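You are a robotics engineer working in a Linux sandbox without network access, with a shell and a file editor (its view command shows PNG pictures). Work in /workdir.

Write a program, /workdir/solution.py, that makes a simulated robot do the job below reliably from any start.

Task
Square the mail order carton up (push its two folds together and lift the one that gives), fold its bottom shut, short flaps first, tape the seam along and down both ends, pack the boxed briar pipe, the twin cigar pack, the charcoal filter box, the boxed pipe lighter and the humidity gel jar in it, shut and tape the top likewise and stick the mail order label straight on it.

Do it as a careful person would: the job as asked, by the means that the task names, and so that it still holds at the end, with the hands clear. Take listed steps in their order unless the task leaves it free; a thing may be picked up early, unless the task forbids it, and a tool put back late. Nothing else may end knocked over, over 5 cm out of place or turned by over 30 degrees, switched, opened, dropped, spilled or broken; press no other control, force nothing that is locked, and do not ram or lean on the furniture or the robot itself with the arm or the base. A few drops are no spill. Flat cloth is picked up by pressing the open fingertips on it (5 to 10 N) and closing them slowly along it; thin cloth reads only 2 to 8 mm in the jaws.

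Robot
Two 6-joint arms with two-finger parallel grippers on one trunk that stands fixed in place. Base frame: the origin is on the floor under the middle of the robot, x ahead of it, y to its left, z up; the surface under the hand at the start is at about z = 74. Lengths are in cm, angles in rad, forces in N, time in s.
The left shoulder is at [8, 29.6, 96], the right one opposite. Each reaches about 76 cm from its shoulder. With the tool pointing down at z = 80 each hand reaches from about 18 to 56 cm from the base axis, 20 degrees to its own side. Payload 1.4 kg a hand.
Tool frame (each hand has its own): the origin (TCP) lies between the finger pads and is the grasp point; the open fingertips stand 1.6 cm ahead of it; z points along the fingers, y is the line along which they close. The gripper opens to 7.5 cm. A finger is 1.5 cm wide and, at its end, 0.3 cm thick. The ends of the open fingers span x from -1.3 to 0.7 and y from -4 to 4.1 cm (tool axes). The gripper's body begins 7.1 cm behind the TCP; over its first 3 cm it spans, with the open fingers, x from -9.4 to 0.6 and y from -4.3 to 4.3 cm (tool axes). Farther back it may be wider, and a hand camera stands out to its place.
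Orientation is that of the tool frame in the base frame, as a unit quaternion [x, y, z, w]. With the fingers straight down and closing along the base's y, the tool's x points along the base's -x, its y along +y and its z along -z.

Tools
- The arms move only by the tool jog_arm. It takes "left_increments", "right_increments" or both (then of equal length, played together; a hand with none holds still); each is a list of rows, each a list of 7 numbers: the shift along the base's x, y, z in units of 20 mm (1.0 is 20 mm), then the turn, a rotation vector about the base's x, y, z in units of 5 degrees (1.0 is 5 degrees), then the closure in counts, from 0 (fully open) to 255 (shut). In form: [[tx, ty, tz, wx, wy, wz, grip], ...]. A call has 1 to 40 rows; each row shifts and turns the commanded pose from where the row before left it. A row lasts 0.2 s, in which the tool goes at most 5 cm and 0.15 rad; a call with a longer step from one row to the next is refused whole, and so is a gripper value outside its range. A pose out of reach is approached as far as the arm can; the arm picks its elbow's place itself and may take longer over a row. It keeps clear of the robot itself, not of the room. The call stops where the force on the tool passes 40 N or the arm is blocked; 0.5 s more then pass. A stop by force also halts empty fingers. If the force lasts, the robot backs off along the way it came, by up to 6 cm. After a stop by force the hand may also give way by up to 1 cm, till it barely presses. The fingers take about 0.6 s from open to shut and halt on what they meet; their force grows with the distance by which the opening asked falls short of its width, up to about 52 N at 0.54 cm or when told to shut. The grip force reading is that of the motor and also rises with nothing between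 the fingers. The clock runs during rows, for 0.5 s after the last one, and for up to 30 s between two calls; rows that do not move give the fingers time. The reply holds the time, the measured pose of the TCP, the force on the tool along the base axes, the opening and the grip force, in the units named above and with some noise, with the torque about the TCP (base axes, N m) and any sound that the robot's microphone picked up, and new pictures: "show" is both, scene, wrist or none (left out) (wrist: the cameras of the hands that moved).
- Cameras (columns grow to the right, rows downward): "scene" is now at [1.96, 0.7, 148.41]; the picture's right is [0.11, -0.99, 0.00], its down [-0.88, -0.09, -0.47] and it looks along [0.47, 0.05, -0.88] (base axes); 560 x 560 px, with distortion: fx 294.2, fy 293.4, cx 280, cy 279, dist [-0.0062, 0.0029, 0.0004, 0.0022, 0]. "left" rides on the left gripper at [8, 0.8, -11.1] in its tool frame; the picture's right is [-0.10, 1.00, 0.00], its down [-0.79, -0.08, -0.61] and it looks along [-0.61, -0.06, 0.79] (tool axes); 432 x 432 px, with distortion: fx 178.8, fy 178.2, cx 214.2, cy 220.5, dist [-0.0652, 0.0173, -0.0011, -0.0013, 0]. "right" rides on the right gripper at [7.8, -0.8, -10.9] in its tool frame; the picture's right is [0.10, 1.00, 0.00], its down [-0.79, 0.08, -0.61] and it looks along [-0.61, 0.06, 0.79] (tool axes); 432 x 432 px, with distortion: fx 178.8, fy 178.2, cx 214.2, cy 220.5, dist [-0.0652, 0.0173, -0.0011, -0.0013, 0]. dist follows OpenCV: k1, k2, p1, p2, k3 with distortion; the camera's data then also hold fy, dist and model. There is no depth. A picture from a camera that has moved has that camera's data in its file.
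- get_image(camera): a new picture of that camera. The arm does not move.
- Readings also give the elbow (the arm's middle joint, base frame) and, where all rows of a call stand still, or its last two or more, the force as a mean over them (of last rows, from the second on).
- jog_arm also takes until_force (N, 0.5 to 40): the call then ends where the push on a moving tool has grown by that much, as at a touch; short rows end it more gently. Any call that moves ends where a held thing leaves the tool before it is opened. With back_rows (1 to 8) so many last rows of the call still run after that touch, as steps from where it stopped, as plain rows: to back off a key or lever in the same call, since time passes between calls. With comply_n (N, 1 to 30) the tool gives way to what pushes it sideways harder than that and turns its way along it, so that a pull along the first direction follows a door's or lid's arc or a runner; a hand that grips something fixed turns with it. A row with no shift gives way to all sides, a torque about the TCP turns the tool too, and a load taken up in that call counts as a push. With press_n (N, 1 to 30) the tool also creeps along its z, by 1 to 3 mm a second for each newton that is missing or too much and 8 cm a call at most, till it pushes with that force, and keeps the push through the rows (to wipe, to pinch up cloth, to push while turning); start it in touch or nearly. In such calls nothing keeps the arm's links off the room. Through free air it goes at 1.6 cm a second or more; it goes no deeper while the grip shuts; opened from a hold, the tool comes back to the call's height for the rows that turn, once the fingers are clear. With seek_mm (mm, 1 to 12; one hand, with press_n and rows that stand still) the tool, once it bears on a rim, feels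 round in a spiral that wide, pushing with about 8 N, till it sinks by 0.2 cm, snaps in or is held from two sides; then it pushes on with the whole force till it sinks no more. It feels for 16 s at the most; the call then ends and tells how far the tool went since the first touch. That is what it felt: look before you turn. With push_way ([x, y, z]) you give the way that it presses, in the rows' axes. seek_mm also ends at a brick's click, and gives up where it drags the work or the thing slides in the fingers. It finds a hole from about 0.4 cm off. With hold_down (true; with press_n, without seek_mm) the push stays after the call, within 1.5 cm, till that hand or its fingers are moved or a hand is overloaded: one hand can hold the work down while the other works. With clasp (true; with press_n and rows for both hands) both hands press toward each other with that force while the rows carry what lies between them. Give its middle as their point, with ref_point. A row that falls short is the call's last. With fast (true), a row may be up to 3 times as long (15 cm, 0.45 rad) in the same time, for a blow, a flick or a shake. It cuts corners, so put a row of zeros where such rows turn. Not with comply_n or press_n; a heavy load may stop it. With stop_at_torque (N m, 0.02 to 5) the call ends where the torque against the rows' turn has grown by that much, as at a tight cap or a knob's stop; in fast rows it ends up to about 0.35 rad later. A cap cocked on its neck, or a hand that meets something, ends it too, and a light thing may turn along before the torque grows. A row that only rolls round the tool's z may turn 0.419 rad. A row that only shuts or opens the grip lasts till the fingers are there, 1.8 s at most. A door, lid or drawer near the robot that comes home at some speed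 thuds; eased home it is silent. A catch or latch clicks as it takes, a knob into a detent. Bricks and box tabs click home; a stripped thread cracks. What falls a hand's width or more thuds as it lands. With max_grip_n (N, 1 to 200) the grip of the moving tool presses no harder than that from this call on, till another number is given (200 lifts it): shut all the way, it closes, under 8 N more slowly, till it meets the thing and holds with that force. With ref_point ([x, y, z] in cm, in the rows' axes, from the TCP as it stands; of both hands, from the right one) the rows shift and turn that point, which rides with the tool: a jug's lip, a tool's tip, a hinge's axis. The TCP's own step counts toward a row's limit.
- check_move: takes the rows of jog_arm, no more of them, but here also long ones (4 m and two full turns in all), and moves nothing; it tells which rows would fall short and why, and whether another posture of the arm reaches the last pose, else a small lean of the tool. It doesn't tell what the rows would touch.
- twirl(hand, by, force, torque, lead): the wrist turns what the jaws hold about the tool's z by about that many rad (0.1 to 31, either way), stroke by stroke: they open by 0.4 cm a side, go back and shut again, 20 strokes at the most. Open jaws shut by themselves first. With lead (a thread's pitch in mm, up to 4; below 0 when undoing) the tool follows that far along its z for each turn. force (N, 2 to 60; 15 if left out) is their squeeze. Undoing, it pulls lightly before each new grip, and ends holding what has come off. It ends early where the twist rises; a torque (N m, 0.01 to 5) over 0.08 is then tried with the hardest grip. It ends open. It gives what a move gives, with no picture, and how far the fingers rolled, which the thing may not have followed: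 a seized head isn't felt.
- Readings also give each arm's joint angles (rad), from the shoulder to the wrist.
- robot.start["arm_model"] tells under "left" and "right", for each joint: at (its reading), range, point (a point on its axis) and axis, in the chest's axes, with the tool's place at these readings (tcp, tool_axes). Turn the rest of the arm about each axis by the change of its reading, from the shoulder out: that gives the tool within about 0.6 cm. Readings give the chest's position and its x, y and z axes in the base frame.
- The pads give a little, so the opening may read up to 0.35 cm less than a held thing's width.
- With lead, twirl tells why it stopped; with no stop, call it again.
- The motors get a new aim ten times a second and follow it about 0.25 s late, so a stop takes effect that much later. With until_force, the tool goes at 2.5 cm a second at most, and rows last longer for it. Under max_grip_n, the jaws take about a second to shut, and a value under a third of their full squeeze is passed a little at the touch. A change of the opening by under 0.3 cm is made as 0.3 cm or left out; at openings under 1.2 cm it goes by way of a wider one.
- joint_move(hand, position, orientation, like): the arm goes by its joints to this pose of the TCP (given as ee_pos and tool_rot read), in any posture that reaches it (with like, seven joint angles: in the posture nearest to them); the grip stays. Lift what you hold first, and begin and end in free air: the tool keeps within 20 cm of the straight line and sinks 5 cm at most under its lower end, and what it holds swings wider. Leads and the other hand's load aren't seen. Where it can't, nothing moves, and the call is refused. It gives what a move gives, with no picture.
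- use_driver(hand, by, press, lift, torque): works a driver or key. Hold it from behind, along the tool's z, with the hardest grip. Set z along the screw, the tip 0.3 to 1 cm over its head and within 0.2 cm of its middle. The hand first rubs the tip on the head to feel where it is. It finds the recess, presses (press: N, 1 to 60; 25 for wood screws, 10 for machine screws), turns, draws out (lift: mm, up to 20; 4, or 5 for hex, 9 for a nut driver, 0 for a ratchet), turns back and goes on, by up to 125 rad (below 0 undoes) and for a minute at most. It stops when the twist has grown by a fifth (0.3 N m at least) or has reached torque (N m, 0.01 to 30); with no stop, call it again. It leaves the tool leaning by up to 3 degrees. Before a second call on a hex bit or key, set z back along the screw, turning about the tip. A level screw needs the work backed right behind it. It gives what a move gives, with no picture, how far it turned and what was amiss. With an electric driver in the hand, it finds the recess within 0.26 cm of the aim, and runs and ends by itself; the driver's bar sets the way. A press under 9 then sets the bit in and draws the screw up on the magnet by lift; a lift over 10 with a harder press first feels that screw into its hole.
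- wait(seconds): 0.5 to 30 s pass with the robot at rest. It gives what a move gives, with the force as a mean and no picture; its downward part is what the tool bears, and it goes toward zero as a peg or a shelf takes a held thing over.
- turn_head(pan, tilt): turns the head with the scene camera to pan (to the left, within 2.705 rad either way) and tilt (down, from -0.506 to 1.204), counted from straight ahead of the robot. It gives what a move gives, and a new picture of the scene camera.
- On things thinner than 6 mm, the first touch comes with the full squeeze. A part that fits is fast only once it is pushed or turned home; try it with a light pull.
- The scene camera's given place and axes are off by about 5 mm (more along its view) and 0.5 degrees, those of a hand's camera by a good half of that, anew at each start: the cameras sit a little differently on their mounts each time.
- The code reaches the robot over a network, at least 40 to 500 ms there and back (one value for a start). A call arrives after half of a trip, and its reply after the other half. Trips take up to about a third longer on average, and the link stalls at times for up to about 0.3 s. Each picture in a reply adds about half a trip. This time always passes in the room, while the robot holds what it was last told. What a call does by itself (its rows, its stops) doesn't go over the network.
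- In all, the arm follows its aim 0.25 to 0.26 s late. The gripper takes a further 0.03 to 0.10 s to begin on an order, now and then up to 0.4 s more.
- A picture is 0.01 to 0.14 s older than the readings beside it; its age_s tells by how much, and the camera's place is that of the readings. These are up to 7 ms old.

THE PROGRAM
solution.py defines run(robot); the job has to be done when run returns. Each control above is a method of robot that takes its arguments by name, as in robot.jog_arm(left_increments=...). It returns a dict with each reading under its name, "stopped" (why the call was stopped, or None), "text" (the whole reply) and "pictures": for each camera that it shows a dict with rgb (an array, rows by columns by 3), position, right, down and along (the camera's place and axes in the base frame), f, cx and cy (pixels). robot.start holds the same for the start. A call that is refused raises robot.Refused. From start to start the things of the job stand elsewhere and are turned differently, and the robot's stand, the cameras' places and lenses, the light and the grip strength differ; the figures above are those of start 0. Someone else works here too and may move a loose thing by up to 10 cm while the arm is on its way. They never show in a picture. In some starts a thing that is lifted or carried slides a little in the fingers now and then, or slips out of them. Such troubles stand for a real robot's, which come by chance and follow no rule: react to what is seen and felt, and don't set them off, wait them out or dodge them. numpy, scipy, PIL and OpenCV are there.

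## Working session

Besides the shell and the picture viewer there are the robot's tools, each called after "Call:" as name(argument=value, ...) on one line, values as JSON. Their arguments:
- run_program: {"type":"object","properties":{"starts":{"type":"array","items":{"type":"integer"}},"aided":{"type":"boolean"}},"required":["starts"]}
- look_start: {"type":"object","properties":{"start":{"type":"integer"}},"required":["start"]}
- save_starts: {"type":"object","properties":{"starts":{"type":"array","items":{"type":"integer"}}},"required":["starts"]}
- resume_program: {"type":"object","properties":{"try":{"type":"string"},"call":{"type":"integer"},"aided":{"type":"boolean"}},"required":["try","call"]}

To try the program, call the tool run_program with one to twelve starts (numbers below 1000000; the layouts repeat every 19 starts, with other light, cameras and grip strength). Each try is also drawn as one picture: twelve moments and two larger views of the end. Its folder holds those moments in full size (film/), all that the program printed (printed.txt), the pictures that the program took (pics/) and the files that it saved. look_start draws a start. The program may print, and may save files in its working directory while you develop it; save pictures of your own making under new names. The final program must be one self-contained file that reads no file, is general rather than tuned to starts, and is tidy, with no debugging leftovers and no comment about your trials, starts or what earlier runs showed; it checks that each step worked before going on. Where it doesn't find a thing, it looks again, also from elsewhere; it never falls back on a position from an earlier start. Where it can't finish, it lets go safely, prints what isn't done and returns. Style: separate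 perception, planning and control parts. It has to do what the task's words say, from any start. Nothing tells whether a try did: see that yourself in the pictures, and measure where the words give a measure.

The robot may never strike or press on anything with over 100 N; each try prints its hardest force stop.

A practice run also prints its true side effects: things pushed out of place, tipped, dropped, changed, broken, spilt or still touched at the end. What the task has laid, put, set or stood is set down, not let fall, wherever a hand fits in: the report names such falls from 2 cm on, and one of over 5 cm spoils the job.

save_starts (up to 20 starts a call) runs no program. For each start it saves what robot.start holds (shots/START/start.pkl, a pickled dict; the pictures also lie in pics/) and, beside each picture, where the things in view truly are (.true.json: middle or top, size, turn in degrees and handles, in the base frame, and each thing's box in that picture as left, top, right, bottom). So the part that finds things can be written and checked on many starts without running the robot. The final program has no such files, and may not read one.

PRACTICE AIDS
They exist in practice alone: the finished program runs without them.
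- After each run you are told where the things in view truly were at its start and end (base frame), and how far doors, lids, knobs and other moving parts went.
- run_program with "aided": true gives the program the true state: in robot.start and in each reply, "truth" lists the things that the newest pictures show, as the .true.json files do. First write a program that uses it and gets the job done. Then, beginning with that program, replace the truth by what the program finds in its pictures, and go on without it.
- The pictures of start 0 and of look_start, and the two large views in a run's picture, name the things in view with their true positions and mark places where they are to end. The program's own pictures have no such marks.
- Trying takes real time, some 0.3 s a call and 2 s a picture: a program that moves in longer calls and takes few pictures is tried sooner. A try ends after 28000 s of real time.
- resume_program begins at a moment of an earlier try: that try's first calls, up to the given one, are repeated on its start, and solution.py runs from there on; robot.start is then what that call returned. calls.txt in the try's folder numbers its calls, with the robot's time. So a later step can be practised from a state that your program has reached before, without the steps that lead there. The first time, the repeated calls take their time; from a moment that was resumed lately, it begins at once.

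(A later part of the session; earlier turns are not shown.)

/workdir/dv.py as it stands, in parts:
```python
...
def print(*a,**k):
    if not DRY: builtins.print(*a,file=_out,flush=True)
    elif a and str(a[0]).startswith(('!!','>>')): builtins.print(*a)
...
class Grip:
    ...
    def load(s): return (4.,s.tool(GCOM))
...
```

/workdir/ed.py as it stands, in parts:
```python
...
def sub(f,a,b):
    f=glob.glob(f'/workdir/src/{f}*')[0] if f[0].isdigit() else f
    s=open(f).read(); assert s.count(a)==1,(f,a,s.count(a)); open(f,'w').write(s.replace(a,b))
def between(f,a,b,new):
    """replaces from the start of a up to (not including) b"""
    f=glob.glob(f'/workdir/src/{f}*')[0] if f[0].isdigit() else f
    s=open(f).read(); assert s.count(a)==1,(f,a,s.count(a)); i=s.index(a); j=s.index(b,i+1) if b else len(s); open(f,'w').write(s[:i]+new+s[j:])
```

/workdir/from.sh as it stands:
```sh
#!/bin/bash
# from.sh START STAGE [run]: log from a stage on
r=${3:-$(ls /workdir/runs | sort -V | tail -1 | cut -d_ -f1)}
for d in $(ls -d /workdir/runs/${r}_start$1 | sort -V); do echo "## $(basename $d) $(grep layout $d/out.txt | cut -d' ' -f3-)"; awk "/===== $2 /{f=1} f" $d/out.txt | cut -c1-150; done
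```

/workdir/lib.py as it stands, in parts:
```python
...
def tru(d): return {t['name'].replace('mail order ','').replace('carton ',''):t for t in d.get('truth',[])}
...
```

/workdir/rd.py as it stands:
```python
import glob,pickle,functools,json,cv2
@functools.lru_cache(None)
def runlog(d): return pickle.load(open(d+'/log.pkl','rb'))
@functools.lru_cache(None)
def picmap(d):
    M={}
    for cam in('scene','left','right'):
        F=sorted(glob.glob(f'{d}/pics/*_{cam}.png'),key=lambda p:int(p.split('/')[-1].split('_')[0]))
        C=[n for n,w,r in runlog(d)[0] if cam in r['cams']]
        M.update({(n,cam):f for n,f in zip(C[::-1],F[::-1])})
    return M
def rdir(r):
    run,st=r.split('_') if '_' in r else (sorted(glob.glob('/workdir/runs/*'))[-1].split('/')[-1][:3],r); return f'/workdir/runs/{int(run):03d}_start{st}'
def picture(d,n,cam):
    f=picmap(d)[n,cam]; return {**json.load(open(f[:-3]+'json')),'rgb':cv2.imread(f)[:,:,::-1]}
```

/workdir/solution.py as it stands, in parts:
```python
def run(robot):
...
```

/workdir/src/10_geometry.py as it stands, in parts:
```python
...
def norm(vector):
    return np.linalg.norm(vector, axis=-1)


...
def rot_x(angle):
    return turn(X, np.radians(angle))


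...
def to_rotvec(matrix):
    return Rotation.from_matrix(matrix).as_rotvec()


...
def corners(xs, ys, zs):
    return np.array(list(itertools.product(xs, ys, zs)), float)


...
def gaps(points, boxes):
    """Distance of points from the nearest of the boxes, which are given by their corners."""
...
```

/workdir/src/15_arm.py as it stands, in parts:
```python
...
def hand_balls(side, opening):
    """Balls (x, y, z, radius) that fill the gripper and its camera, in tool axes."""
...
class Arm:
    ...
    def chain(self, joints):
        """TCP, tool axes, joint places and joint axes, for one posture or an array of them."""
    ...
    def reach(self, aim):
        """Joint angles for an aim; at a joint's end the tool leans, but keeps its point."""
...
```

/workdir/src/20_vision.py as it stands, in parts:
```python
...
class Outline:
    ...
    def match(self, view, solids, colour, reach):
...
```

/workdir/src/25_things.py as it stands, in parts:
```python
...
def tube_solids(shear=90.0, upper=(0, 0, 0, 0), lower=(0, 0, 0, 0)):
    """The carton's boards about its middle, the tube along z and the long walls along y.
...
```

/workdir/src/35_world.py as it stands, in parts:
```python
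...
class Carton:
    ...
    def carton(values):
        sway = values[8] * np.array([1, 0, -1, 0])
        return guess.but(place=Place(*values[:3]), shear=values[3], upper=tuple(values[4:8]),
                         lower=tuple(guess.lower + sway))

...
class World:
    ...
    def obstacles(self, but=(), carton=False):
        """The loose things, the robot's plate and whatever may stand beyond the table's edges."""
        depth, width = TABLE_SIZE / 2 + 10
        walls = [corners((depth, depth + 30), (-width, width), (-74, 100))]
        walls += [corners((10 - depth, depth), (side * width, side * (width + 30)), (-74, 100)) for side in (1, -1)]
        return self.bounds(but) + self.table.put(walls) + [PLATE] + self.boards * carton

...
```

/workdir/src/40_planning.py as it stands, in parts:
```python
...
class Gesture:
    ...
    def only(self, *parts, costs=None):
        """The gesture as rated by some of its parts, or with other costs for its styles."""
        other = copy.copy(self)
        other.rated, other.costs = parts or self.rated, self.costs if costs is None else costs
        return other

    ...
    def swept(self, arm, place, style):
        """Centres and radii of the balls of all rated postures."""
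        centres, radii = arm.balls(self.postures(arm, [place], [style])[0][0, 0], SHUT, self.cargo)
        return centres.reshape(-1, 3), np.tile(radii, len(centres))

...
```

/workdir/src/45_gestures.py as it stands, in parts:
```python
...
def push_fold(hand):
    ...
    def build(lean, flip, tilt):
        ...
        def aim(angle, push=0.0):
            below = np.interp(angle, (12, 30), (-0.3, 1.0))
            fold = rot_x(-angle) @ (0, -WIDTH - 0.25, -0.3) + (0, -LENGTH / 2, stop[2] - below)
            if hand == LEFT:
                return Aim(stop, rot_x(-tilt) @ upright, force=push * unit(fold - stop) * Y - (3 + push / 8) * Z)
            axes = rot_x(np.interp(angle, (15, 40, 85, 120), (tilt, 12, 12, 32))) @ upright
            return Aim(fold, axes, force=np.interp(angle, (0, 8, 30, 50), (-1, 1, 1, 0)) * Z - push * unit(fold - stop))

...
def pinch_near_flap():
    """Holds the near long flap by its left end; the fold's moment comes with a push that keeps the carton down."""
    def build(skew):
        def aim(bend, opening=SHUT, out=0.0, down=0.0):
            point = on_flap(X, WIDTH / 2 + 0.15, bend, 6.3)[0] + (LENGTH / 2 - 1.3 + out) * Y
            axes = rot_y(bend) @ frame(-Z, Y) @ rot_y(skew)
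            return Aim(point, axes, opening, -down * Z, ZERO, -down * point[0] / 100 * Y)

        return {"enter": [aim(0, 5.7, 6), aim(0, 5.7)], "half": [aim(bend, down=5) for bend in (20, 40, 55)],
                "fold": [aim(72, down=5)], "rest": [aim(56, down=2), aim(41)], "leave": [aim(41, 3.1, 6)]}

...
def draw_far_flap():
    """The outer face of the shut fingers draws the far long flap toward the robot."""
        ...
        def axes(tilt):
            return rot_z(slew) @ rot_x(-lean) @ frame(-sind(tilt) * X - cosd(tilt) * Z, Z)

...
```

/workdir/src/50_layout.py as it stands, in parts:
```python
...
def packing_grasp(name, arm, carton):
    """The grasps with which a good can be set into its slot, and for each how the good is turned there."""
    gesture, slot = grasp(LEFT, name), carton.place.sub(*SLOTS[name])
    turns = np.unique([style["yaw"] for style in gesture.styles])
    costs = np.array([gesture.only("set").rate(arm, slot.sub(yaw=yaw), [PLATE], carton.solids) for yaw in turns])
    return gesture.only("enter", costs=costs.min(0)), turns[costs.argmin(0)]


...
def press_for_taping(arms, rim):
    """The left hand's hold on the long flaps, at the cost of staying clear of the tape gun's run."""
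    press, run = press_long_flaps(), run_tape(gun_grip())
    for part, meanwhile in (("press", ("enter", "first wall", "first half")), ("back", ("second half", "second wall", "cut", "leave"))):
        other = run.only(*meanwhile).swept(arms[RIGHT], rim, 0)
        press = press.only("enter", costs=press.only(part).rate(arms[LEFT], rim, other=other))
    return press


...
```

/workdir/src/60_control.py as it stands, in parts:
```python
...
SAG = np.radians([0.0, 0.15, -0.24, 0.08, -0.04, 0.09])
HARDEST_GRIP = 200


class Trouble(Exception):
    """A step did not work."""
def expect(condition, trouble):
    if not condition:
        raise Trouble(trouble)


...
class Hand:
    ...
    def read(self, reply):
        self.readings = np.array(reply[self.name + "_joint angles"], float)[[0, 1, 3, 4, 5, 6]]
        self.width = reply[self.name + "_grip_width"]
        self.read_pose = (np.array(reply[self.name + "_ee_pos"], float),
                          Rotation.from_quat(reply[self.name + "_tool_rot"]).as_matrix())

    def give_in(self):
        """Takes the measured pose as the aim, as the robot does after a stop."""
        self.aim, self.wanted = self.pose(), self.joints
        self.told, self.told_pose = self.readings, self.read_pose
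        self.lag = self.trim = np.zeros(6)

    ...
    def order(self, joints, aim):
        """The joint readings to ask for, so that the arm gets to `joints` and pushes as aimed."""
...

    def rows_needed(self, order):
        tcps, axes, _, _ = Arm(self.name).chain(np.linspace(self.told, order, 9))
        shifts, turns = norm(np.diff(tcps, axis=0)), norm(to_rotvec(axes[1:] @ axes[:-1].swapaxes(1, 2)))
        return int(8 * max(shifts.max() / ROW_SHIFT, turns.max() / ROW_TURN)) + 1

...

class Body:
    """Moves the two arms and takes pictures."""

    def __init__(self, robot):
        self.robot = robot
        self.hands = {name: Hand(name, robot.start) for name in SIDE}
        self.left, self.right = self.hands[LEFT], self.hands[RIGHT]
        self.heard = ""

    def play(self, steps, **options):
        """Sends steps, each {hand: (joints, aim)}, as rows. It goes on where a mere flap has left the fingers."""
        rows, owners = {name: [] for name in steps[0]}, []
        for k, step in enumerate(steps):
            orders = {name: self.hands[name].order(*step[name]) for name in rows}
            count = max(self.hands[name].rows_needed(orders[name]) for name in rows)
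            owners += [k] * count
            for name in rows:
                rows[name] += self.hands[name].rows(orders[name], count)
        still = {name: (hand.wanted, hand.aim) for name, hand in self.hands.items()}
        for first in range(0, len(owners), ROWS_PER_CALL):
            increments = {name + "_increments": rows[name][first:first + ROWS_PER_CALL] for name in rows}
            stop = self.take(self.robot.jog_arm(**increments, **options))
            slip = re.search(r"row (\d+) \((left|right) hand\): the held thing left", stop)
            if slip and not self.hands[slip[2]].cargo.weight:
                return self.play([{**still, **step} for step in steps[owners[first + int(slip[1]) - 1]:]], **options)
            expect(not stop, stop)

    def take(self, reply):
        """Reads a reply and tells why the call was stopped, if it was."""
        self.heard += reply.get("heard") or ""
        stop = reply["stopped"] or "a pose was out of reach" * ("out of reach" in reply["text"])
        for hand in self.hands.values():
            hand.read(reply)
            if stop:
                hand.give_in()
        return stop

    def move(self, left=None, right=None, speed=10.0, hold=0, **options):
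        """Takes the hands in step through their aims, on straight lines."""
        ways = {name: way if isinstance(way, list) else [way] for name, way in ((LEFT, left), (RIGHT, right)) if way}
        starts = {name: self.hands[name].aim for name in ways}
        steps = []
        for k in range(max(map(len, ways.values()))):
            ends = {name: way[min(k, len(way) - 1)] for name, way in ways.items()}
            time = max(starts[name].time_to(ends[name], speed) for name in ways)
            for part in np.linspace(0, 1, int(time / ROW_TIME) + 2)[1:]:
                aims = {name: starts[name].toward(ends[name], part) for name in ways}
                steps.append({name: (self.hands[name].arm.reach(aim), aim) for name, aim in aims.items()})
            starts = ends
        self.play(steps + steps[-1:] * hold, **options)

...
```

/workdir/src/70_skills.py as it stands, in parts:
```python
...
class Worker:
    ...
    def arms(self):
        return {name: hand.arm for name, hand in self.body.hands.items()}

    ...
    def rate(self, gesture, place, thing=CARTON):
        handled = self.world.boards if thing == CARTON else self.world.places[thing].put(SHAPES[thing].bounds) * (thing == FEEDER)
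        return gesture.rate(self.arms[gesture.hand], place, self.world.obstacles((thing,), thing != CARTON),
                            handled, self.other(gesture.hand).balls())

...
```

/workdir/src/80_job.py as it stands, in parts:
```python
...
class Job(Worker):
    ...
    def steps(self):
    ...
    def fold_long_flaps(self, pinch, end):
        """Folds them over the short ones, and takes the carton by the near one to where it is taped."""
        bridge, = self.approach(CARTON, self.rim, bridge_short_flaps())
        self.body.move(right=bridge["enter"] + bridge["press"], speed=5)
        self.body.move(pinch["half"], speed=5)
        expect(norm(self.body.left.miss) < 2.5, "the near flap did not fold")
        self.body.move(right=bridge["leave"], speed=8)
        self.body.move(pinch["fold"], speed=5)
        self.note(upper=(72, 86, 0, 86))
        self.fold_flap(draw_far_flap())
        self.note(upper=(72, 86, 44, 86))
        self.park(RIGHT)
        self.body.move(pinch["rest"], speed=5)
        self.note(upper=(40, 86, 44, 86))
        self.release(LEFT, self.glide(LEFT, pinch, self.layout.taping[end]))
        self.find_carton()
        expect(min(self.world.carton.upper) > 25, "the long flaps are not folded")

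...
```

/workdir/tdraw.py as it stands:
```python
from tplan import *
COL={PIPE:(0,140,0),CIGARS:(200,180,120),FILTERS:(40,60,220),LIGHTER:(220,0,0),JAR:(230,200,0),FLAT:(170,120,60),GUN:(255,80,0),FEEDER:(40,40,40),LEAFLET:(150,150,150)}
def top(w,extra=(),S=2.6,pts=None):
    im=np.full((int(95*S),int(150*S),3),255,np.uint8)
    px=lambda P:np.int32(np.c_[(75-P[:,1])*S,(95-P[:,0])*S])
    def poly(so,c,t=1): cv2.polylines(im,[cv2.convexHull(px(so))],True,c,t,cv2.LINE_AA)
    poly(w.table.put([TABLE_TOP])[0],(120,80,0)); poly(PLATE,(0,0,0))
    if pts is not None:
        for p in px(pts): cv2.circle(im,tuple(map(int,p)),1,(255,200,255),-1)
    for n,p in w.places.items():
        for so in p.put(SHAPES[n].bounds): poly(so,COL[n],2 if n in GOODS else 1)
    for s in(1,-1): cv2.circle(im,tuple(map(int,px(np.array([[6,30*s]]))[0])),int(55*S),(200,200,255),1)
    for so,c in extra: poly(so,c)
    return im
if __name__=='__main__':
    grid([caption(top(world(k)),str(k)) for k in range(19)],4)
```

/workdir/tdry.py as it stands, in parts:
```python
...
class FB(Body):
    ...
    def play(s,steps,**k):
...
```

```bash
cd /workdir && export OMP_NUM_THREADS=1 && cat ed.py && sed -n 1,62p src/25_things.py && ./from.sh 7 2 062 | cut -c1-160; ./from.sh 11 3 062 | tail -22 | cut -c1-160
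```

```text
import glob
def sub(f,a,b):
    f=glob.glob(f'/workdir/src/{f}*')[0] if f[0].isdigit() else f
    s=open(f).read(); assert s.count(a)==1,(f,a,s.count(a)); open(f,'w').write(s.replace(a,b))
def between(f,a,b,new):
    """replaces from the start of a up to (not including) b"""
    f=glob.glob(f'/workdir/src/{f}*')[0] if f[0].isdigit() else f
    s=open(f).read(); assert s.count(a)==1,(f,a,s.count(a)); i=s.index(a); j=s.index(b,i+1) if b else len(s); open(f,'w').write(s[:i]+new+s[j:])
# ======================================================================================
# Perception: the things of the job
# ======================================================================================

LENGTH, WIDTH, WALL, FLAP, BOARD = 25.0, 17.0, 10.1, 8.6, 0.35
TABLE_SIZE, TABLE_RIM = np.array([70.0, 130.0]), 1.4
LABEL_LENGTH, LABEL_WIDTH, FEEDER_HEIGHT = 11.4, 7.6, 7.5
PLATE = corners((-20, 15), (-42, 42), (87.5, 89))
TABLE_TOP = corners(*[(-half, half) for half in TABLE_SIZE / 2 - TABLE_RIM], (0,))
LABEL = corners((-LABEL_LENGTH / 2, LABEL_LENGTH / 2), (-LABEL_WIDTH / 2, LABEL_WIDTH / 2), (0,))
PIPE, CIGARS, FILTERS, LIGHTER, JAR = GOODS = "pipe box", "cigar pack", "filter box", "lighter box", "gel jar"
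FLAT, GUN, FEEDER, LEAFLET = "flat carton", "tape gun", "label feeder", "leaflet"


def tube_solids(shear=90.0, upper=(0, 0, 0, 0), lower=(0, 0, 0, 0)):
    """The carton's boards about its middle, the tube along z and the long walls along y.

    The flaps' bends are listed for the near, right, far and left wall.
    """
    skew = WIDTH / 2 * np.array([sind(shear), -cosd(shear), 0])
    folds = [LENGTH / 2 * a * Y + b * skew for a, b in ((1, -1), (-1, -1), (-1, 1), (1, 1))]
    solids = []
    for k in range(4):
        start, end = folds[k], folds[(k + 1) % 4]
        along, length = unit(end - start), norm(end - start)
        out = np.array([along[1], -along[0], 0])
        solids.append(start + corners((0, length), (0, BOARD), (-WALL / 2, WALL / 2)) @ [along, out, Z])
        for up, bend in ((Z, upper[k]), (-Z, lower[k])):
            hinge = start + BOARD / 2 * out + (WALL / 2 - 0.4 * (k % 2)) * up
            axes = [along, cosd(bend) * out + sind(bend) * up, cosd(bend) * up - sind(bend) * out]
            solids.append(hinge + corners((0.3, length - 0.3), (-BOARD / 2, BOARD / 2), (0, FLAP)) @ axes)
    return solids


def lying_solids(shear, upper=(0, 0, 0, 0), lower=(0, 0, 0, 0)):
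    """The carton lying on its near wall, about that wall's middle, its upper flaps toward -x."""
    lift = np.array([0, -WIDTH / 2 * cosd(shear), BOARD + WIDTH / 2 * sind(shear)])
    return [solid @ rot_y(-90).T + lift for solid in tube_solids(shear, upper, lower)]


def probes(xs, ys, zs, gap=1.0):
    """Points on a box's top, and pairs of points round it of which one shows what is beside it."""
    def spread(span, inset):
        return np.linspace(span[0] + inset, span[1] - inset, 5)

    ring = [(x, y) for x in spread(xs, gap) for y in (ys[0] - gap, ys[1] + gap)]
    ring += [(x, y) for y in spread(ys, gap) for x in (xs[0] - gap, xs[1] + gap)]
    return (corners(spread(xs, gap / 2), spread(ys, gap / 2), zs[1:]),
            np.array([[(x, y, z) for z in zs] for x, y in ring]))


@dataclass
class Shape:
    """How a thing looks: solids of one colour, its bounds and the probes that find it."""
    colour: str
    solids: list
    bounds: list
    inside: np.ndarray
    outside: np.ndarray
    period: float = 360.0
    step: float = 1.0

## 062_start7 (48.0,-4.0,-5.0) (38.0,-12.0,0.0) (38.0,-16.0,5.0) (42.0,-8.0,50.0) (44.0,-6.0,20.0) (36.0,-4.0,5.0) (40.0,-16.0,10.0) (48.0,-8.0,55.0)
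69 ===== 2 square the carton up
69   plan square_up66 l 0.0 0 0 45
69   plan square_up66 r 0.4 15 0 25
74   CONFIRM flat carton 1 (43.4,-2.8,17.6) 
75 square_up68 L(0.1,0.4,-0.2) R(-0.6,1.4,-0.1)  
76 square_up70 L(-0.9,-0.3,0.0) R(0.1,0.6,0.1)  
77 square_up73 R(0.0,0.9,0.2)  
78 square_up74 R(0.6,-2.0,-0.0)  
79 square_up73 L(-0.8,-0.7,0.0) R(0.1,1.0,0.3)  
80 square_up74 L(-0.6,-0.2,-0.1) R(0.5,-2.0,-0.1)  
81 square_up73 L(-0.7,-1.0,0.1) R(0.2,1.2,0.3)  
82 square_up74 L(-0.5,-0.3,-0.2) R(0.5,-2.0,-0.1)  
83 square_up78 L(-0.4,-0.4,-0.2) R(-0.2,0.2,-0.2)  
83 END TROUBLE the folds did not give
84 
107   plan fold_long_179 r 0.0 -10
109   SEE 1 (32.6,-7.5,19.6) s86 [ 0 74 -1 72] err (0.2,0.4,-0.0)0.6 > (-0.2,0.2,-0.0)0.4
110 fold_long_180 R(-0.9,-0.7,-1.2) lb103 rb104  
111 fold_long_181 L(-0.2,-0.0,-0.2) nb54  
112 fold_long_183 L(-0.2,-0.0,-0.2) R(-0.0,-0.1,-0.1)  
113 fold_long_184 L(-0.2,0.0,-0.2) lb89 rb88 nb72  
113   plan fold_flap158 r 0.0 0 -5
115   SEE 1 (32.8,-7.3,19.8) s87 [68 86 -1 86] err (-0.3,0.0,0.1)0.4 > (-0.2,0.2,0.1)0.4
116 fold_flap159 R(0.1,0.0,0.0)  
117 fold_flap162 R(-0.5,-0.3,-0.7) fb17  
118 fold_flap162 R(-1.3,-0.6,-1.9) fb42  
119 fold_flap162 L(-0.8,0.3,-0.3) R(-0.7,-0.4,-1.0) fb44  
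120 fold_flap162 R(-0.4,-0.2,-0.5) fb59  
121 fold_flap162 L(-0.8,0.3,-0.3) R(0.4,0.1,1.1)  
122 fold_flap162  
123 fold_flap162  
124 fold_flap162 R(1.8,0.7,2.3)  
125 fold_flap162  
126 fold_flap162  
127 fold_flap168 R(-0.0,0.0,-0.1) fb33  
127 END TROUBLE a flap did not fold
128 
```

```bash
cd /workdir && export OMP_NUM_THREADS=1 && cat tq.py; python3 tq.py 7 '75,76,77,81' 48,-4,-5,74 lr 'wall|^carton$' | cut -c1-200; for s in 0 9 11 13 14; do ./from.sh $s 2 062 | grep -m7 "plan square\|square_up68\|square_up7[034]" | cut -c1-100 | tr '\n' ';'; echo; done
```

```text
"""tq.py RUN_START calls [frame x,y,yaw,z]: true-model poses of hands and carton parts"""
import sys,lib,pickle,glob
from lib import *
from rd import *
d=rdir(sys.argv[1]); n,D,H=pickle.load(open(sorted(glob.glob(d+'/ck*.pkl'))[-1],'rb'))
F=Place(*eval(sys.argv[3])) if len(sys.argv)>3 else Place(0,0,0,0)
np.set_printoptions(precision=2,suppress=True,linewidth=200); R=rot_z(-F.yaw)
for n,w,r in runlog(d)[0]:
    if n in eval(sys.argv[2]):
        for h in (sys.argv[4] if len(sys.argv)>4 else 'lr'):
            h={'l':LEFT,'r':RIGHT}[h]
            if h+'_joint angles' not in r: continue
            A=H[h].arm; q=np.array(r[h+'_joint angles'])[[0,1,3,4,5,6]]; p,M,_,_=A.chain(q+A.offsets)
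            print(n,h[0],'tip',F.local(p+M@TIP).round(1),'y',R@M[:,1],'z',R@M[:,2],'q',q,'F',(R@r[h+'_force']).round(0))
        if len(sys.argv)>5:
            for k,t in tru(r).items():
                if re.search(sys.argv[5],k): print('    ',k,F.local(np.array(t['centre'])).round(1),t.get('now'),t.get('yaw'))
51   plan square_up66 l 0.0 0 0 45;51   plan square_up66 r 0.0 0 0 35;57 square_up68 L(-0.2,0.2,-0.0) R(-0.1,1.2,0.1)  ;58 square_up70 L(-0.5,-0.4,0.0) R(-0.2,0.6,0.1)  ;59 square_up73 R(-0.3,0.8,0.4)  ;60 square_up74 L(-0.4,-0.3,-0.1) R(0.1,-2.1,-0.2)  ;61 square_up73 L(-0.2,-0.8,0.1) R(0.0,1.0,0.6) W14  ;
63   plan square_up66 l 0.0 0 0 45;63   plan square_up66 r 0.1 0 0 25;69 square_up68 L(0.0,-0.1,-0.1) R(-0.1,0.9,0.1)  ;70 square_up70 L(-0.1,-0.4,-0.1) R(0.1,0.7,0.5)  ;71 square_up73 R(0.0,1.1,0.6) W13  ;72 square_up74 L(-0.1,-0.2,-0.2) R(0.1,-0.1,-0.1) W35  ;
52   plan square_up66 l 0.9 -30 0 38;52   plan square_up66 r 0.4 30 0 25;58 square_up68 L(0.7,0.3,-0.2) R(-1.0,0.5,-0.2)  ;59 square_up70 L(0.1,-0.4,0.1) R(-0.2,0.4,0.0)  ;60 square_up73 L(0.3,-0.5,0.0) R(-0.6,0.5,-0.1)  ;61 square_up74 L(0.2,0.0,-0.0) R(0.8,-2.0,-0.1)  ;62 square_up73 L(0.3,-0.4,0.1) R(-0.8,1.1,0.2) W13  ;
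35   plan square_up66 l 0.0 0 0 38;35   plan square_up66 r 0.0 0 0 25;41 square_up68 L(-0.1,-0.1,-0.1) R(-0.1,1.0,0.0)  ;42 square_up70 L(-0.0,-0.4,-0.1) R(0.1,0.6,0.3)  ;43 square_up73 R(0.2,0.9,0.3)  ;44 square_up74 L(0.0,-0.2,-0.2) R(-0.7,-1.8,-0.3)  ;45 square_up73 L(-0.2,-0.8,-0.0) R(0.2,0.9,0.2)  ;
42   plan square_up66 l 0.0 0 0 45;42   plan square_up66 r 0.1 0 0 35;48 square_up68 L(0.0,-0.1,-0.1) R(-0.0,1.0,0.2)  ;49 square_up70 L(-0.2,-0.3,-0.0) R(0.2,0.6,0.1)  ;50 square_up73 R(0.0,0.9,0.3) W12  ;51 square_up74 L(-0.0,-0.1,-0.1) R(0.3,-0.1,-0.0) W35  ;Traceback (most recent call last):
  File "/workdir/tq.py", line 5, in <module>
    d=rdir(sys.argv[1]); n,D,H=pickle.load(open(sorted(glob.glob(d+'/ck*.pkl'))[-1],'rb'))
                                                ~~~~~~~~~~~~~~~~~~~~~~~~~~~~~~~^^^^
IndexError: list index out of range
```

```bash
cd /workdir && export OMP_NUM_THREADS=1 && cat rd.py; cat > t3.py <<'E'
from lib import *
import pickle
for s in(7,0,9,11,13,14):
    L,_=pickle.load(open(f'runs/062_start{s}/log.pkl','rb')); o=[]
    for n,w,r in L:
        if re.match('square_up7[034]',w):
            T=tru(r); W=[T[k]['now'] for k in('left wall','right wall') if k in T]
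            o.append(f"{w[-2:]} F{r['left_force'][1]:.0f}/{r['right_force'][1]:.0f} W{W[0] if W else 0}")
    print(s,' | '.join(o))
E
python3 t3.py
```

```text
import glob,pickle,functools,json,cv2
@functools.lru_cache(None)
def runlog(d): return pickle.load(open(d+'/log.pkl','rb'))
@functools.lru_cache(None)
def picmap(d):
    M={}
    for cam in('scene','left','right'):
        F=sorted(glob.glob(f'{d}/pics/*_{cam}.png'),key=lambda p:int(p.split('/')[-1].split('_')[0]))
        C=[n for n,w,r in runlog(d)[0] if cam in r['cams']]
        M.update({(n,cam):f for n,f in zip(C[::-1],F[::-1])})
    return M
def rdir(r):
    run,st=r.split('_') if '_' in r else (sorted(glob.glob('/workdir/runs/*'))[-1].split('/')[-1][:3],r); return f'/workdir/runs/{int(run):03d}_start{st}'
def picture(d,n,cam):
    f=picmap(d)[n,cam]; return {**json.load(open(f[:-3]+'json')),'rgb':cv2.imread(f)[:,:,::-1]}
7 70 F10/-10 W2.0 | 73 F18/-18 W2.0 | 74 F6/-10 W2.0 | 73 F23/-22 W2.0 | 74 F7/-11 W2.0 | 73 F29/-27 W2.0 | 74 F5/-10 W2.0
0 70 F11/-10 W2.0 | 73 F16/-18 W2.0 | 74 F5/-10 W2.0 | 73 F21/-22 W13.8 | 74 F5/-8 W38.0
9 70 F10/-10 W2.0 | 73 F14/-17 W13.0 | 74 F3/-6 W35.3
11 70 F9/-11 W2.0 | 73 F16/-17 W2.0 | 74 F7/-10 W2.1 | 73 F22/-22 W13.3 | 74 F5/-6 W39.0
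13 70 F11/-10 W2.0 | 73 F17/-15 W2.0 | 74 F7/-10 W2.0 | 73 F23/-23 W2.0 | 74 F7/-10 W2.0 | 73 F28/-25 W14.2 | 74 F4/-7 W36.9
14 70 F10/-11 W2.0 | 73 F17/-16 W12.2 | 74 F6/-7 W35.3
```

```bash
cd /workdir && export OMP_NUM_THREADS=1 && cat > t3.py <<'E'
from lib import *
np.set_printoptions(precision=1,suppress=True,linewidth=200)
a=pinch_near_flap().ways[0]['fold'][0]; print(a.axes.round(2).T)
B=hand_balls(1.,.3); c=a.tcp+B[:,:3]@a.axes.T
for b in(40,50,60,70,80,88):
    S=[s-WALL/2*Z for s in tube_solids(90,(72,88,b,88))]; g=gaps(c,[S[7]])-B[:,3]; print(b,g.min().round(1),B[g.argmin()],c[g.argmin()])
B=hand_balls(-1.,0)
for a in draw_far_flap().ways[0]['fold']:
    c=a.tcp+B[:,:3]@a.axes.T; print('tip',a.tcp+a.axes@TIP,a.force,[(gaps(c,[tube_solids(90,(n,88,0,88))[1]-WALL/2*Z])-B[:,3]).min().round(1) for n in(40,55,72)])
E
python3 t3.py; sed -i "s/sorted(glob.glob(d+'\/ck\*.pkl'))\[-1\],'rb'))/sorted(glob.glob(d+'\/ck*.pkl'))[-1],'rb'))/" tq.py; python3 tq.py 62_11 '118,119,120,121,124' 32.8,-7.3,19.8,92.7 r '^xx' | cut -c1-200;  python3 tq.py 62_11 '115,113,124' 32.8,-7.3,19.8,92.7 l 'bottom|wall|^carton$' | cut -c1-200
```

```text
[[-0.9  0.3 -0.3]
 [ 0.3  0.  -0.9]
 [-0.3 -0.9 -0.1]]
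40 0.4 [-5.3 -1.  -3.9  0.9] [ 3.  13.   4.9]
50 -0.0 [-5.3 -1.  -3.9  0.9] [ 3.  13.   4.9]
60 -0.6 [-3.8 -0.8 -2.2  0.7] [ 1.2 12.   4.1]
70 -0.8 [-3.8  0.8 -2.2  0.7] [ 1.7 12.   2.5]
80 -0.1 [-1.9  0.8 -2.2  0.7] [ 0.  12.6  2. ]
88 0.9 [-1.9  0.8 -2.2  0.7] [ 0.  12.6  2. ]
tip [ 9.5 -5.3  6.9] [-4.9  0.  -4.9] [np.float64(6.6), np.float64(7.3), np.float64(9.2)]
tip [ 6.4 -5.3  6.4] [-6.4  0.  -6.4] [np.float64(4.9), np.float64(6.0), np.float64(7.0)]
tip [ 3.9 -5.3  5.2] [-6.9  0.  -5.8] [np.float64(3.6), np.float64(3.7), np.float64(4.5)]
tip [ 2.5 -5.3  3.4] [-6.   0.  -6.7] [np.float64(1.5), np.float64(1.5), np.float64(2.3)]
tip [ 1.7 -5.3  1.6] [-4.4  0.  -7.9] [np.float64(-0.0), np.float64(-0.0), np.float64(0.5)]
tip [ 1.4 -5.3 -0.3] [-2.5  0.  -8.7] [np.float64(-1.0), np.float64(-0.6), np.float64(-0.6)]
118 r tip [ 4.9 -5.9  4.4] y [-0.87  0.01 -0.5 ] z [ 0.5  -0.   -0.87] q [ 0.7   0.    1.93  0.72  1.75 -1.2 ] F [8. 2. 2.]
119 r tip [ 3.  -5.9  4.1] y [-0.89  0.01 -0.46] z [ 0.46  0.   -0.89] q [ 0.71 -0.03  1.95  0.78  1.73 -1.18] F [ 7. -1.  3.]
120 r tip [ 2.  -5.8  2.9] y [-0.88  0.   -0.48] z [ 0.48 -0.   -0.88] q [ 0.73 -0.07  2.05  0.7   1.75 -1.17] F [ 6. -0.  7.]
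121 r tip [ 2.1 -5.8  2.8] y [-0.85  0.01 -0.53] z [ 0.53 -0.   -0.85] q [ 0.74 -0.11  2.12  0.62  1.78 -1.16] F [ 5.  1. 10.]
124 r tip [ 3.3 -5.7  2.1] y [-0.81  0.02 -0.59] z [ 0.59 -0.01 -0.81] q [ 0.75 -0.11  2.18  0.48  1.81 -1.16] F [ 2. -1. 14.]
113 l tip [-3.3  9.1  1.6] y [ 0.3   0.01 -0.95] z [-0.33 -0.94 -0.11] q [ 0.41  0.22  2.66 -1.06  0.38  1.08] F [ 0. -1.  6.]
     carton [-8.7  0.1 -5.1] None -71.0
     left bottom flap [-0.1  8.1 -0.3] 89.3 None
     left wall [ 0.1 12.4 -5.1] 87.7 None
     front bottom flap [-4.6  0.2  1.4] 71.7 None
     back bottom flap [ 8.7 -0.7  4.3] -0.0 None
     back wall [ 8.7 -0.7 -5.1] 92.3 None
     right bottom flap [ 0.1 -8.6 -0.2] 88.0 None
     carton [-8.7  0.1 -5.1] None -71.0
     left bottom flap [-0.1  8.1 -0.3] 89.3 None
     left wall [ 0.2 12.4 -5.1] 87.7 None
     front bottom flap [-4.5  0.1  1.4] 71.7 None
     back bottom flap [ 8.7 -0.7  4.3] -0.0 None
     back wall [ 8.7 -0.7 -5.1] 92.3 None
     right bottom flap [ 0.1 -8.6 -0.2] 88.0 None
124 l tip [-3.8  9.6  1.4] y [ 0.28 -0.   -0.96] z [-0.36 -0.93 -0.11] q [ 0.41  0.23  2.67 -1.07  0.35  1.08] F [-2. -1.  3.]
     carton [-10.    1.1  -5.1] None -75.0
     left bottom flap [-0.9  8.5 -0.3] 89.3 None
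     back bottom flap [ 3.5 -0.6  2.2] 59.4 None
     right bottom flap [-1.9 -8.2 -0.3] 89.0 None
     left wall [-0.4 12.8 -5.1] 87.7 None
     front bottom flap [-5.9  0.7  1.3] 73.1 None
     back wall [ 7.2 -0.9 -5.1] 92.3 None
     right wall [ -2.4 -12.5  -5.1] 87.7 None
```

```bash
cd /workdir && export OMP_NUM_THREADS=1 && cat > e.py <<'E'
from ed import *
sub('25','''TABLE_TOP = corners(''','''TRUNK = [corners((-20, 16.5), (-43, 43), (70, 90)), corners((-7, -0.3), (-3.5, 3.5), (90, 150)),
         corners((1, 11), (25, 35), (90, 98)), corners((1, 11), (-35, -25), (90, 98))]
TABLE_TOP = corners(''')
sub('35',"+ [PLATE] + self.boards","+ TRUNK + self.boards")
sub('35',"the robot's plate and","the robot's trunk and")
sub('50',"[PLATE], carton.solids","TRUNK, carton.solids")
sub('50','''        other = run.only(*meanwhile).swept(arms[RIGHT], rim, 0)
        press = press.only("enter", costs=press.only(part).rate(arms[LEFT], rim, other=other))''','''        centres, radii = run.only(*meanwhile).swept(arms[RIGHT], rim, 0)
        press = press.only("enter", costs=press.only(part).rate(arms[LEFT], rim, other=(centres, radii + 2)))''')
between('60','    def rows_needed(self','class Body','''    def trail(self, order, count):
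        return np.linspace(self.told, order, count + 1)

    def rows_needed(self, order):
        tcps, axes, _, _ = Arm(self.name).chain(self.trail(order, 8))
        shifts, turns = norm(np.diff(tcps, axis=0)), norm(to_rotvec(axes[1:] @ axes[:-1].swapaxes(1, 2)))
        return int(8 * max(shifts.max() / ROW_SHIFT, turns.max() / ROW_TURN)) + 1

    def tell(self, order):
        self.told, self.told_pose = order, Arm(self.name).chain(order)[:2]

    def row(self, order):
        tcp, axes = self.told_pose
        self.tell(order)
        shift, turned = self.told_pose[0] - tcp, np.degrees(to_rotvec(self.told_pose[1] @ axes.T))
        return [*(shift / 2).tolist(), *(turned / 5).tolist(), int(round(255 * (1 - np.clip(self.aim.opening / WIDE, 0, 1))))]

    def halt(self, before, order, short):
        """Notes that the rows have ended `short` cm before an order."""
        length = norm(np.subtract(*Arm(self.name).chain(np.array([before, order]))[0]))
        self.tell(order + (before - order) * min(short / (length + 1e-6), 1))


''')
between('60','    def play(self','    def move(self','''    def play(self, steps, **options):
        """Sends steps, each {hand: (joints, aim)}, as rows.

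        It goes on where a mere flap has left the fingers, or where a row has fallen a little short.
        """
        hands = {name: self.hands[name] for name in steps[0]}
        rows, trails, owners = {name: [] for name in hands}, {name: [hand.told] for name, hand in hands.items()}, [0]
        for k, step in enumerate(steps):
            orders = {name: hand.order(*step[name]) for name, hand in hands.items()}
            count = max(hand.rows_needed(orders[name]) for name, hand in hands.items())
            owners += [k] * count
            for name, hand in hands.items():
                trails[name] += list(hand.trail(orders[name], count)[1:])
                rows[name] += [hand.row(order) for order in trails[name][-count:]]
        still = {name: (hand.wanted, hand.aim) for name, hand in self.hands.items()}
        for first in range(0, len(owners) - 1, ROWS_PER_CALL):
            increments = {name + "_increments": rows[name][first:first + ROWS_PER_CALL] for name in hands}
            reply = self.take(self.robot.jog_arm(**increments, **options))
            slip, short = SLIPPED.search(reply["stopped"] or ""), FELL_SHORT.search(reply["text"])
            if slip and not self.hands[slip["hand"]].cargo.weight:
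                return self.play([{**still, **step} for step in steps[owners[first + int(slip["row"])]:]], **options)
            expect(not reply["stopped"], reply["stopped"])
            if short:
                row = first + int(short["row"])
                for name, hand in hands.items():
                    hand.halt(*trails[name][row - 1:row + 1], float(short["by"]) * (name == short["hand"]))
                expect(float(short["by"]) < 3, f"the {short['hand']} arm is hemmed in")
                return self.play(steps[owners[row] + 1:], **options) if owners[row] < owners[-1] else None

    def take(self, reply):
        self.heard += reply.get("heard") or ""
        for hand in self.hands.values():
            hand.read(reply)
            if reply["stopped"]:
                hand.give_in()
        return reply

''')
sub('60','''HARDEST_GRIP = 200
''','''HARDEST_GRIP = 200
SLIPPED = re.compile(r"row (?P<row>\\d+) \\((?P<hand>left|right) hand\\): the held thing left")
FELL_SHORT = re.compile(r"(?P<hand>left|right) hand out of reach.*?row (?P<row>\\d+).*?short by (?P<by>[\\d.]+) cm")
''')
sub('45','''            below = np.interp(angle, (12, 30), (-0.3, 1.0))
            fold = rot_x(-angle) @ (0, -WIDTH - 0.25, -0.3) + (0, -LENGTH / 2, stop[2] - below)
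''','''            fold = rot_x(-angle) @ (0, -WIDTH - 0.25, -0.3) + (0, -LENGTH / 2, np.interp(angle, (12, 30), (1.05, -0.7)))
''')
sub('45','''"fold": [aim(72, down=5)], "rest": [aim(56, down=2), aim(41)],''','''"fold": [aim(72, down=5), aim(55, down=3)], "rest": [aim(41)],''')
sub('80',"upper=(72, 86, 0, 86)","upper=(55, 86, 0, 86)")
sub('80',"upper=(72, 86, 44, 86)","upper=(55, 86, 44, 86)")
E
python3 e.py; cat tdry.py; cat tlay.py | head -30
```

```text
"""offline dry run: perfect robot, no perception"""
import lib,sys,time,traceback
from tplan import *
from multiprocessing import Pool
lib.expect=lambda c,t:None
lib.HOPELESS=1e9
class FB(Body):
    def __init__(s):
        r={}
        for h in SIDE:
            q=HOME[h]; p,R,_,_=Arm(h).chain(q); r.update({h+'_joint angles':np.insert(q,2,0),h+'_grip_width':7.5,h+'_ee_pos':p,h+'_tool_rot':Rotation.from_matrix(R).as_quat()})
        super().__init__(type('R',(),{'start':r})); s.n=0; s.o=[]
    def play(s,steps,**k):
        s.n+=len(steps); miss=0; gap=99; og=99; obs=s.job.world.obstacles(but=(FLAT,GUN,*GOODS))
        for st in steps:
            for h,(q,a) in st.items():
                H=s.hands[h]; H.wanted=H.readings=q; H.aim=a; H.width=a.opening; miss=max(miss,norm(H.miss))
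            a,b=s.left.balls(),s.right.balls(); gap=min(gap,(ball_gaps(a[0],b)-a[1]).min()); og=min(og,*((gaps(c,obs)-r).min() for c,r in(a,b)))
        w=where()
        if miss>.3: s.o.append(f'{w}:miss{miss:.1f}')
        if gap<.3: s.o.append(f'{w}:arms{gap:.1f}')
        if og<.3 and 'stick' not in w: s.o.append(f'{w}:obs{og:.1f}')
def where():
    f=[f for f in traceback.extract_stack() if '80_job' in f.filename][-1]; return f'{f.name[:9]}{f.lineno}'
class DJ(Job):
    def __init__(s,k): s.body=FB(); s.body.job=s; s.world=world(k); s.world.confirm=lambda *a:True; s.layout=s.gun_rest=None; s.used=set()
    def look(s,*a): return [None]
    def find(s,*a): pass
    def get_ready(s): pass
    def see_carton(s,*a,**k): return True
    def draw_nearer(s,n):
        g,fr=s.layout.plan_rake(n); Job.draw_nearer(s,n); s.world.places[n]=Place(*fr.at(-5)[:2],s.world.places[n].yaw); s.body.o.append('rake')
    def shift(s,n,g,p): s.body.o.append(n[0]+g.hand[0].upper()); Job.shift(s,n,g,p)
    def choose(s,g,p,t=CARTON):
        c=s.rate(g,p,t)
        if c.min()>LIM: s.body.o.append(f'{where()}{g.hand[0]}={c.min():.1f}')
        return c.argmin()
    def go(s,n,goal,opening=None):
        try: Job.go(s,n,goal,opening)
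        except Trouble: s.body.o.append(f'{where()}:NOROUTE{n[0]}'); s.body.swing({n:[goal]},opening)
LIM=float(sys.argv[2]) if len(sys.argv)>2 else 1.2
def one(k):
    j=DJ(k); t=time.time()
    for n,f in j.steps(): f()
    print(k,f'{time.time()-t:.0f}s',*('(%.0f,%.0f,%.0f)'%tuple(p) for L in[j.layout] for p in(L.opening,L.setting[BOTTOM],L.folding[BOTTOM],L.taping[BOTTOM],L.lying,L.setting[TOP],L.folding[TOP],L.taping[TOP])),' '.join(j.body.o),flush=True)
if __name__=='__main__':
    with Pool(2) as P: P.map(one,eval(sys.argv[1]),1)
from tdraw import *
import time,sys
from multiprocessing import Pool
f=lambda p:'(%.0f,%.0f,%.0f)'%tuple(p)
def one(k):
    w=world(k); t=time.time(); L=Layout(w,arms); o=f'{k} {time.time()-t:.0f}s '+' '.join(f(p) for p in(L.folding[BOTTOM],L.taping[BOTTOM],L.lying,L.folding[TOP],L.taping[TOP]))
    ex=[(p.put([BLOCK])[0],c) for p,c in((L.folding[BOTTOM],(0,200,200)),(L.taping[BOTTOM],(200,0,200)),(L.folding[TOP],(0,120,120)),(L.taping[TOP],(120,0,120)))]
    for n in sorted(GOODS,key=lambda n:norm(w.places[n].at()-arms[LEFT].shoulder)):
        for _ in range(4):
            if L.lies_well(n): break
            p=L.plan_staging(n); ex.append((w.places[n].put(SHAPES[n].bounds)[0],COL[n]))
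            if p: o+=f' {n[:3]}:{p[0].hand[0]}%.1f'%p[0].rate(arms[p[0].hand],w.places[n],w.obstacles((n,))).min(); w.places[n]=p[1]
            else:
                g,fr=L.plan_rake(n); o+=f' {n[:3]}:rake{g.hand[0]}%.1f'%g.rate(arms[g.hand],fr,w.obstacles((n,))).min(); w.places[n]=Place(*fr.at(-5)[:2],w.places[n].yaw)
    c=take_gun(True).rate(arms[RIGHT],w.places[GUN],w.obstacles((GUN,))).min(); fl=w.places.pop(FLAT); p=L.plan_gun_turn(); w.places[FLAT]=fl
    o+=f' gun{f(w.places[GUN])} {c:.1f}->{p and f(p[1])} {time.time()-t:.0f}s'
    if p: ex+=[(b,(255,150,150)) for b in p[1].put(SHAPES[GUN].bounds)]
    B=np.vstack(L.busy); print(o,flush=True); return caption(top(w,ex,pts=B[B[:,2]-B[:,3]<80,:3]),str(k))
ks=eval(sys.argv[1])
with Pool(2) as P: grid(P.map(one,ks,1),4)
```

```bash
cd /workdir && export OMP_NUM_THREADS=1 && time python3 tdry.py 'range(19)' 2>&1 | sort -n | cut -c1-520
```

```text
0 32s (42,0,-5) (34,-12,0) (34,-12,15) (40,-12,45) (40,-4,30) (34,-2,25) (42,-12,15) (44,-14,40) fL pL tR tape204l=3.3 tape204l=3.7
1 31s (44,-2,-10) (34,-16,-5) (36,-16,10) (42,-8,50) (42,-4,30) (36,-8,10) (40,-16,10) (46,-4,45) gL fL cL pL tape204l=3.3 pack246l=2.5 tape204l=3.3 tape221:arms-0.7 tape221:arms-0.3 tape221:arms-0.6 stick_lab259r=4.0
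2 32s (46,-8,0) (44,-4,5) (44,-14,5) (50,-8,50) (50,-8,10) (42,10,5) (46,-14,10) (50,-6,55) gL fL pL tR tape204l=3.9 turn_over233r=4.6 pack246l=1.4 tape204l=3.3 tR
3 36s (40,10,10) (38,-12,0) (36,-14,10) (42,-8,50) (44,-4,30) (36,0,20) (42,-12,15) (50,-6,60) fL lL cL square_up66r=2.4 tR tape204l=3.3 tape204l=3.3 stick_lab259r=3.3 tR
4 31s (42,-4,-20) (34,-10,5) (34,-10,15) (42,-8,50) (40,-4,30) (36,0,15) (42,-12,15) (44,-8,40) cL fL stand_up94:obs0.3 tape204l=3.3 tape204l=3.8 tape221:arms-1.4 tape221:arms-0.5 tape221:arms-0.9 stick_lab259r=1.4
5 36s (44,-6,15) (42,-6,5) (42,-16,5) (46,-8,50) (48,-6,0) (40,2,5) (44,-12,15) (50,-6,60) gL fL cL pL stand_up93r=5.0 tR tape204l=3.5 tape204l=3.3 stick_lab259r=1.3 tR
6 40s (48,0,-5) (40,-10,0) (40,-16,5) (46,-8,55) (48,-4,20) (40,0,-5) (42,-12,15) (50,-10,55) fL rake rake pL draw_near56r=4.4 rake cR make_room47r=1.4 cL square_up66r=3.4 square_up66:obs-0.2 square_up68:obs-1.3 square_up70:obs-0.6 tR tape204l=3.3 turn_over233r=3.1 pack246l=1.2 tape204l=3.3 tR
7 37s (48,-4,-5) (38,-12,0) (38,-14,10) (42,-8,50) (44,-6,20) (36,-4,5) (42,-12,15) (50,-8,55) fL pL lL tR tape204l=3.3 tape204l=3.3 tR
8 42s (42,0,-10) (38,-12,0) (40,-16,5) (44,-6,50) (48,-4,20) (38,0,-5) (42,-12,15) (50,-10,55) gL rake pL fR fL tR tape204l=3.3 tape204l=3.3 tR
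9 41s (38,12,10) (36,-12,0) (36,-12,15) (42,-8,50) (40,-2,30) (34,2,15) (42,-12,15) (46,-10,45) cL fL square_up70:obs0.2 tR tape204l=3.3 tape204l=3.4 stick_lab259r=1.3
10 45s (42,-4,-15) (44,-6,0) (42,-20,0) (48,-12,50) (50,-4,-10) (46,2,0) (44,-20,10) (50,-10,55) cL lR lL pR pR pR pR pR stand_up93r=5.5 fold_flap158l=3.9 tR tape204l=3.9 turn_over233r=3.5 pack246l=2.4 pack246l=2.6 pack246l=3.1 tape204l=3.3 stick_lab259r=1.2 tR
11 42s (38,8,15) (36,-12,0) (36,-12,15) (42,-8,50) (40,-2,30) (34,2,15) (42,-12,15) (48,-4,50) gL pL fL square_up66l=1.4 square_up68:obs0.2 tR tape204l=3.3 tape204l=3.3 tR
12 39s (42,-4,-15) (36,-12,0) (36,-12,15) (42,-8,50) (42,-6,30) (34,-6,15) (42,-12,15) (42,-10,35) fL cL pL lL tape204l=3.3 tape204l=4.3 tape221:arms-2.4 tape221:arms-1.8 tape221:obs0.3 tape221:arms-1.9 stick_lab259r=2.2
13 39s (42,4,-10) (34,-12,0) (34,-12,15) (42,-8,50) (40,-4,30) (34,0,15) (42,-12,15) (46,-6,45) cL pL tape204l=3.3 tape204l=3.4 tape221:arms0.2
14 39s (46,2,-10) (40,-10,0) (40,-22,0) (46,-8,55) (46,0,0) (42,2,-5) (44,-12,15) (50,-6,60) lL tR tape204l=3.3 turn_over233r=3.1 pack246l=1.6 pack246l=1.5 tape204l=3.3 tR
15 40s (48,-14,0) (44,-6,5) (42,-20,0) (48,-12,50) (50,-14,10) (46,6,0) (44,-22,10) (50,-6,60) fL cR cL lL rake rake pR pR pR square_up66l=1.2 stand_up93r=5.7 tR tape204l=3.9 turn_over233r=3.5 pack246l=2.0 pack246l=1.7 pack246l=2.4 fold_top131r=1.9 tape204l=3.3
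16 31s (42,-2,-15) (36,-14,0) (38,-14,10) (42,-10,50) (46,-16,10) (34,-12,-20) (40,-16,10) (46,-12,45) gL cL pL fL tape204l=3.3 pack246l=2.5 pack246l=3.2 tape204l=3.5
17 32s (44,-8,-25) (36,-10,0) (36,-10,15) (42,-4,50) (38,-6,30) (34,-2,-15) (34,-24,0) (50,-4,55) lL fL cL pR pR pR pR pR square_up70:obs-3.6 tape204l=3.2 pack246l=1.4 pack246l=2.8 tape204l=3.3 stick_lab259r=32.2
18 30s (44,-10,-25) (36,-14,0) (36,-14,10) (42,-8,50) (44,-10,20) (36,-8,15) (42,-12,15) (50,-10,55) gL pL fL tR tape204l=3.3 pack246l=2.5 tape204l=3.3 tR
real	6m0.626s
user	10m49.047s
sys	0m22.622s
```

```bash
cd /workdir && export OMP_NUM_THREADS=1 && cat > e.py <<'E'
from ed import *
between('50','    for part, meanwhile in (','    return press','''    for part, margin, meanwhile in (("press", 0, ("enter", "first wall", "first half")), ("back", 0, ("second half", "cut")),
                                    ("back", 2, ("second edge", "second wall", "leave"))):
        centres, radii = run.only(*meanwhile).swept(arms[RIGHT], rim, 0)
        press = press.only("enter", costs=press.only(part).rate(arms[LEFT], rim, other=(centres, radii + margin)))
''')
E
python3 e.py; cat tdraw.py | head -30; python3 tlay.py '[10,15,17,6,3,16,2,5]'
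```

```text
from tplan import *
COL={PIPE:(0,140,0),CIGARS:(200,180,120),FILTERS:(40,60,220),LIGHTER:(220,0,0),JAR:(230,200,0),FLAT:(170,120,60),GUN:(255,80,0),FEEDER:(40,40,40),LEAFLET:(150,150,150)}
def top(w,extra=(),S=2.6,pts=None):
    im=np.full((int(95*S),int(150*S),3),255,np.uint8)
    px=lambda P:np.int32(np.c_[(75-P[:,1])*S,(95-P[:,0])*S])
    def poly(so,c,t=1): cv2.polylines(im,[cv2.convexHull(px(so))],True,c,t,cv2.LINE_AA)
    poly(w.table.put([TABLE_TOP])[0],(120,80,0)); poly(PLATE,(0,0,0))
    if pts is not None:
        for p in px(pts): cv2.circle(im,tuple(map(int,p)),1,(255,200,255),-1)
    for n,p in w.places.items():
        for so in p.put(SHAPES[n].bounds): poly(so,COL[n],2 if n in GOODS else 1)
    for s in(1,-1): cv2.circle(im,tuple(map(int,px(np.array([[6,30*s]]))[0])),int(55*S),(200,200,255),1)
    for so,c in extra: poly(so,c)
    return im
if __name__=='__main__':
    grid([caption(top(world(k)),str(k)) for k in range(19)],4)
15 16s (42,-20,0) (48,-6,55) (50,-2,0) (44,-22,10) (50,-6,60) fil:l0.0 cig:r0.0 cig:l0.8 lig:l0.0 pip:rakel0.3 pip:rakel0.1 pip:r1.0 pip:r0.4 gun(44,-68,-3) 2.3->(44,-68,15) 23s
10 16s (42,-20,0) (48,-6,55) (50,-2,-10) (44,-20,10) (50,-4,60) cig:l0.2 lig:r0.8 lig:l0.8 pip:r0.3 pip:r0.4 pip:r0.4 pip:r0.4 gun(40,-55,-1) 3.2->(36,-57,17) 26s
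17 18s (36,-10,15) (42,-4,50) (38,-6,30) (34,-24,0) (50,-4,55) lig:l0.0 fil:l0.0 cig:l0.6 pip:r0.0 pip:r0.4 pip:r0.4 pip:r0.4 gun(-0,-62,-33) 0.0->(-2,-62,-33) 24s
6 18s (40,-16,5) (46,-8,55) (48,-4,20) (42,-12,15) (50,-8,60) fil:l0.0 pip:rakel0.3 pip:rakel0.1 pip:l0.5 cig:raker4.4 cig:r1.4 cig:l0.8 gun(54,-56,-16) 18.6->(52,-56,32) 25s
3 19s (36,-14,10) (42,-8,50) (44,-4,30) (42,-12,15) (50,-6,60) fil:l0.0 lig:l0.0 cig:l0.0 gun(49,-38,15) 7.7->(51,-48,39) 24s
16 19s (38,-14,10) (42,-10,50) (46,-16,10) (40,-16,10) (48,-6,50) gel:l0.0 cig:l0.1 pip:l0.8 fil:l1.1 gun(31,-63,-2) 0.1->(29,-63,-2) 24s
2 17s (44,-14,5) (50,-10,50) (50,-8,10) (46,-14,10) (50,-6,60) gel:l0.0 fil:l0.1 pip:l0.5 gun(56,-48,15) 4.5->(54,-54,33) 21s
5 19s (42,-16,5) (46,-6,55) (50,-4,10) (44,-12,15) (50,-6,60) gel:l0.0 fil:l0.0 cig:l0.0 pip:l0.3 gun(64,-57,-1) 11.0->(52,-57,29) 24s
(494, 1560, 3)
```

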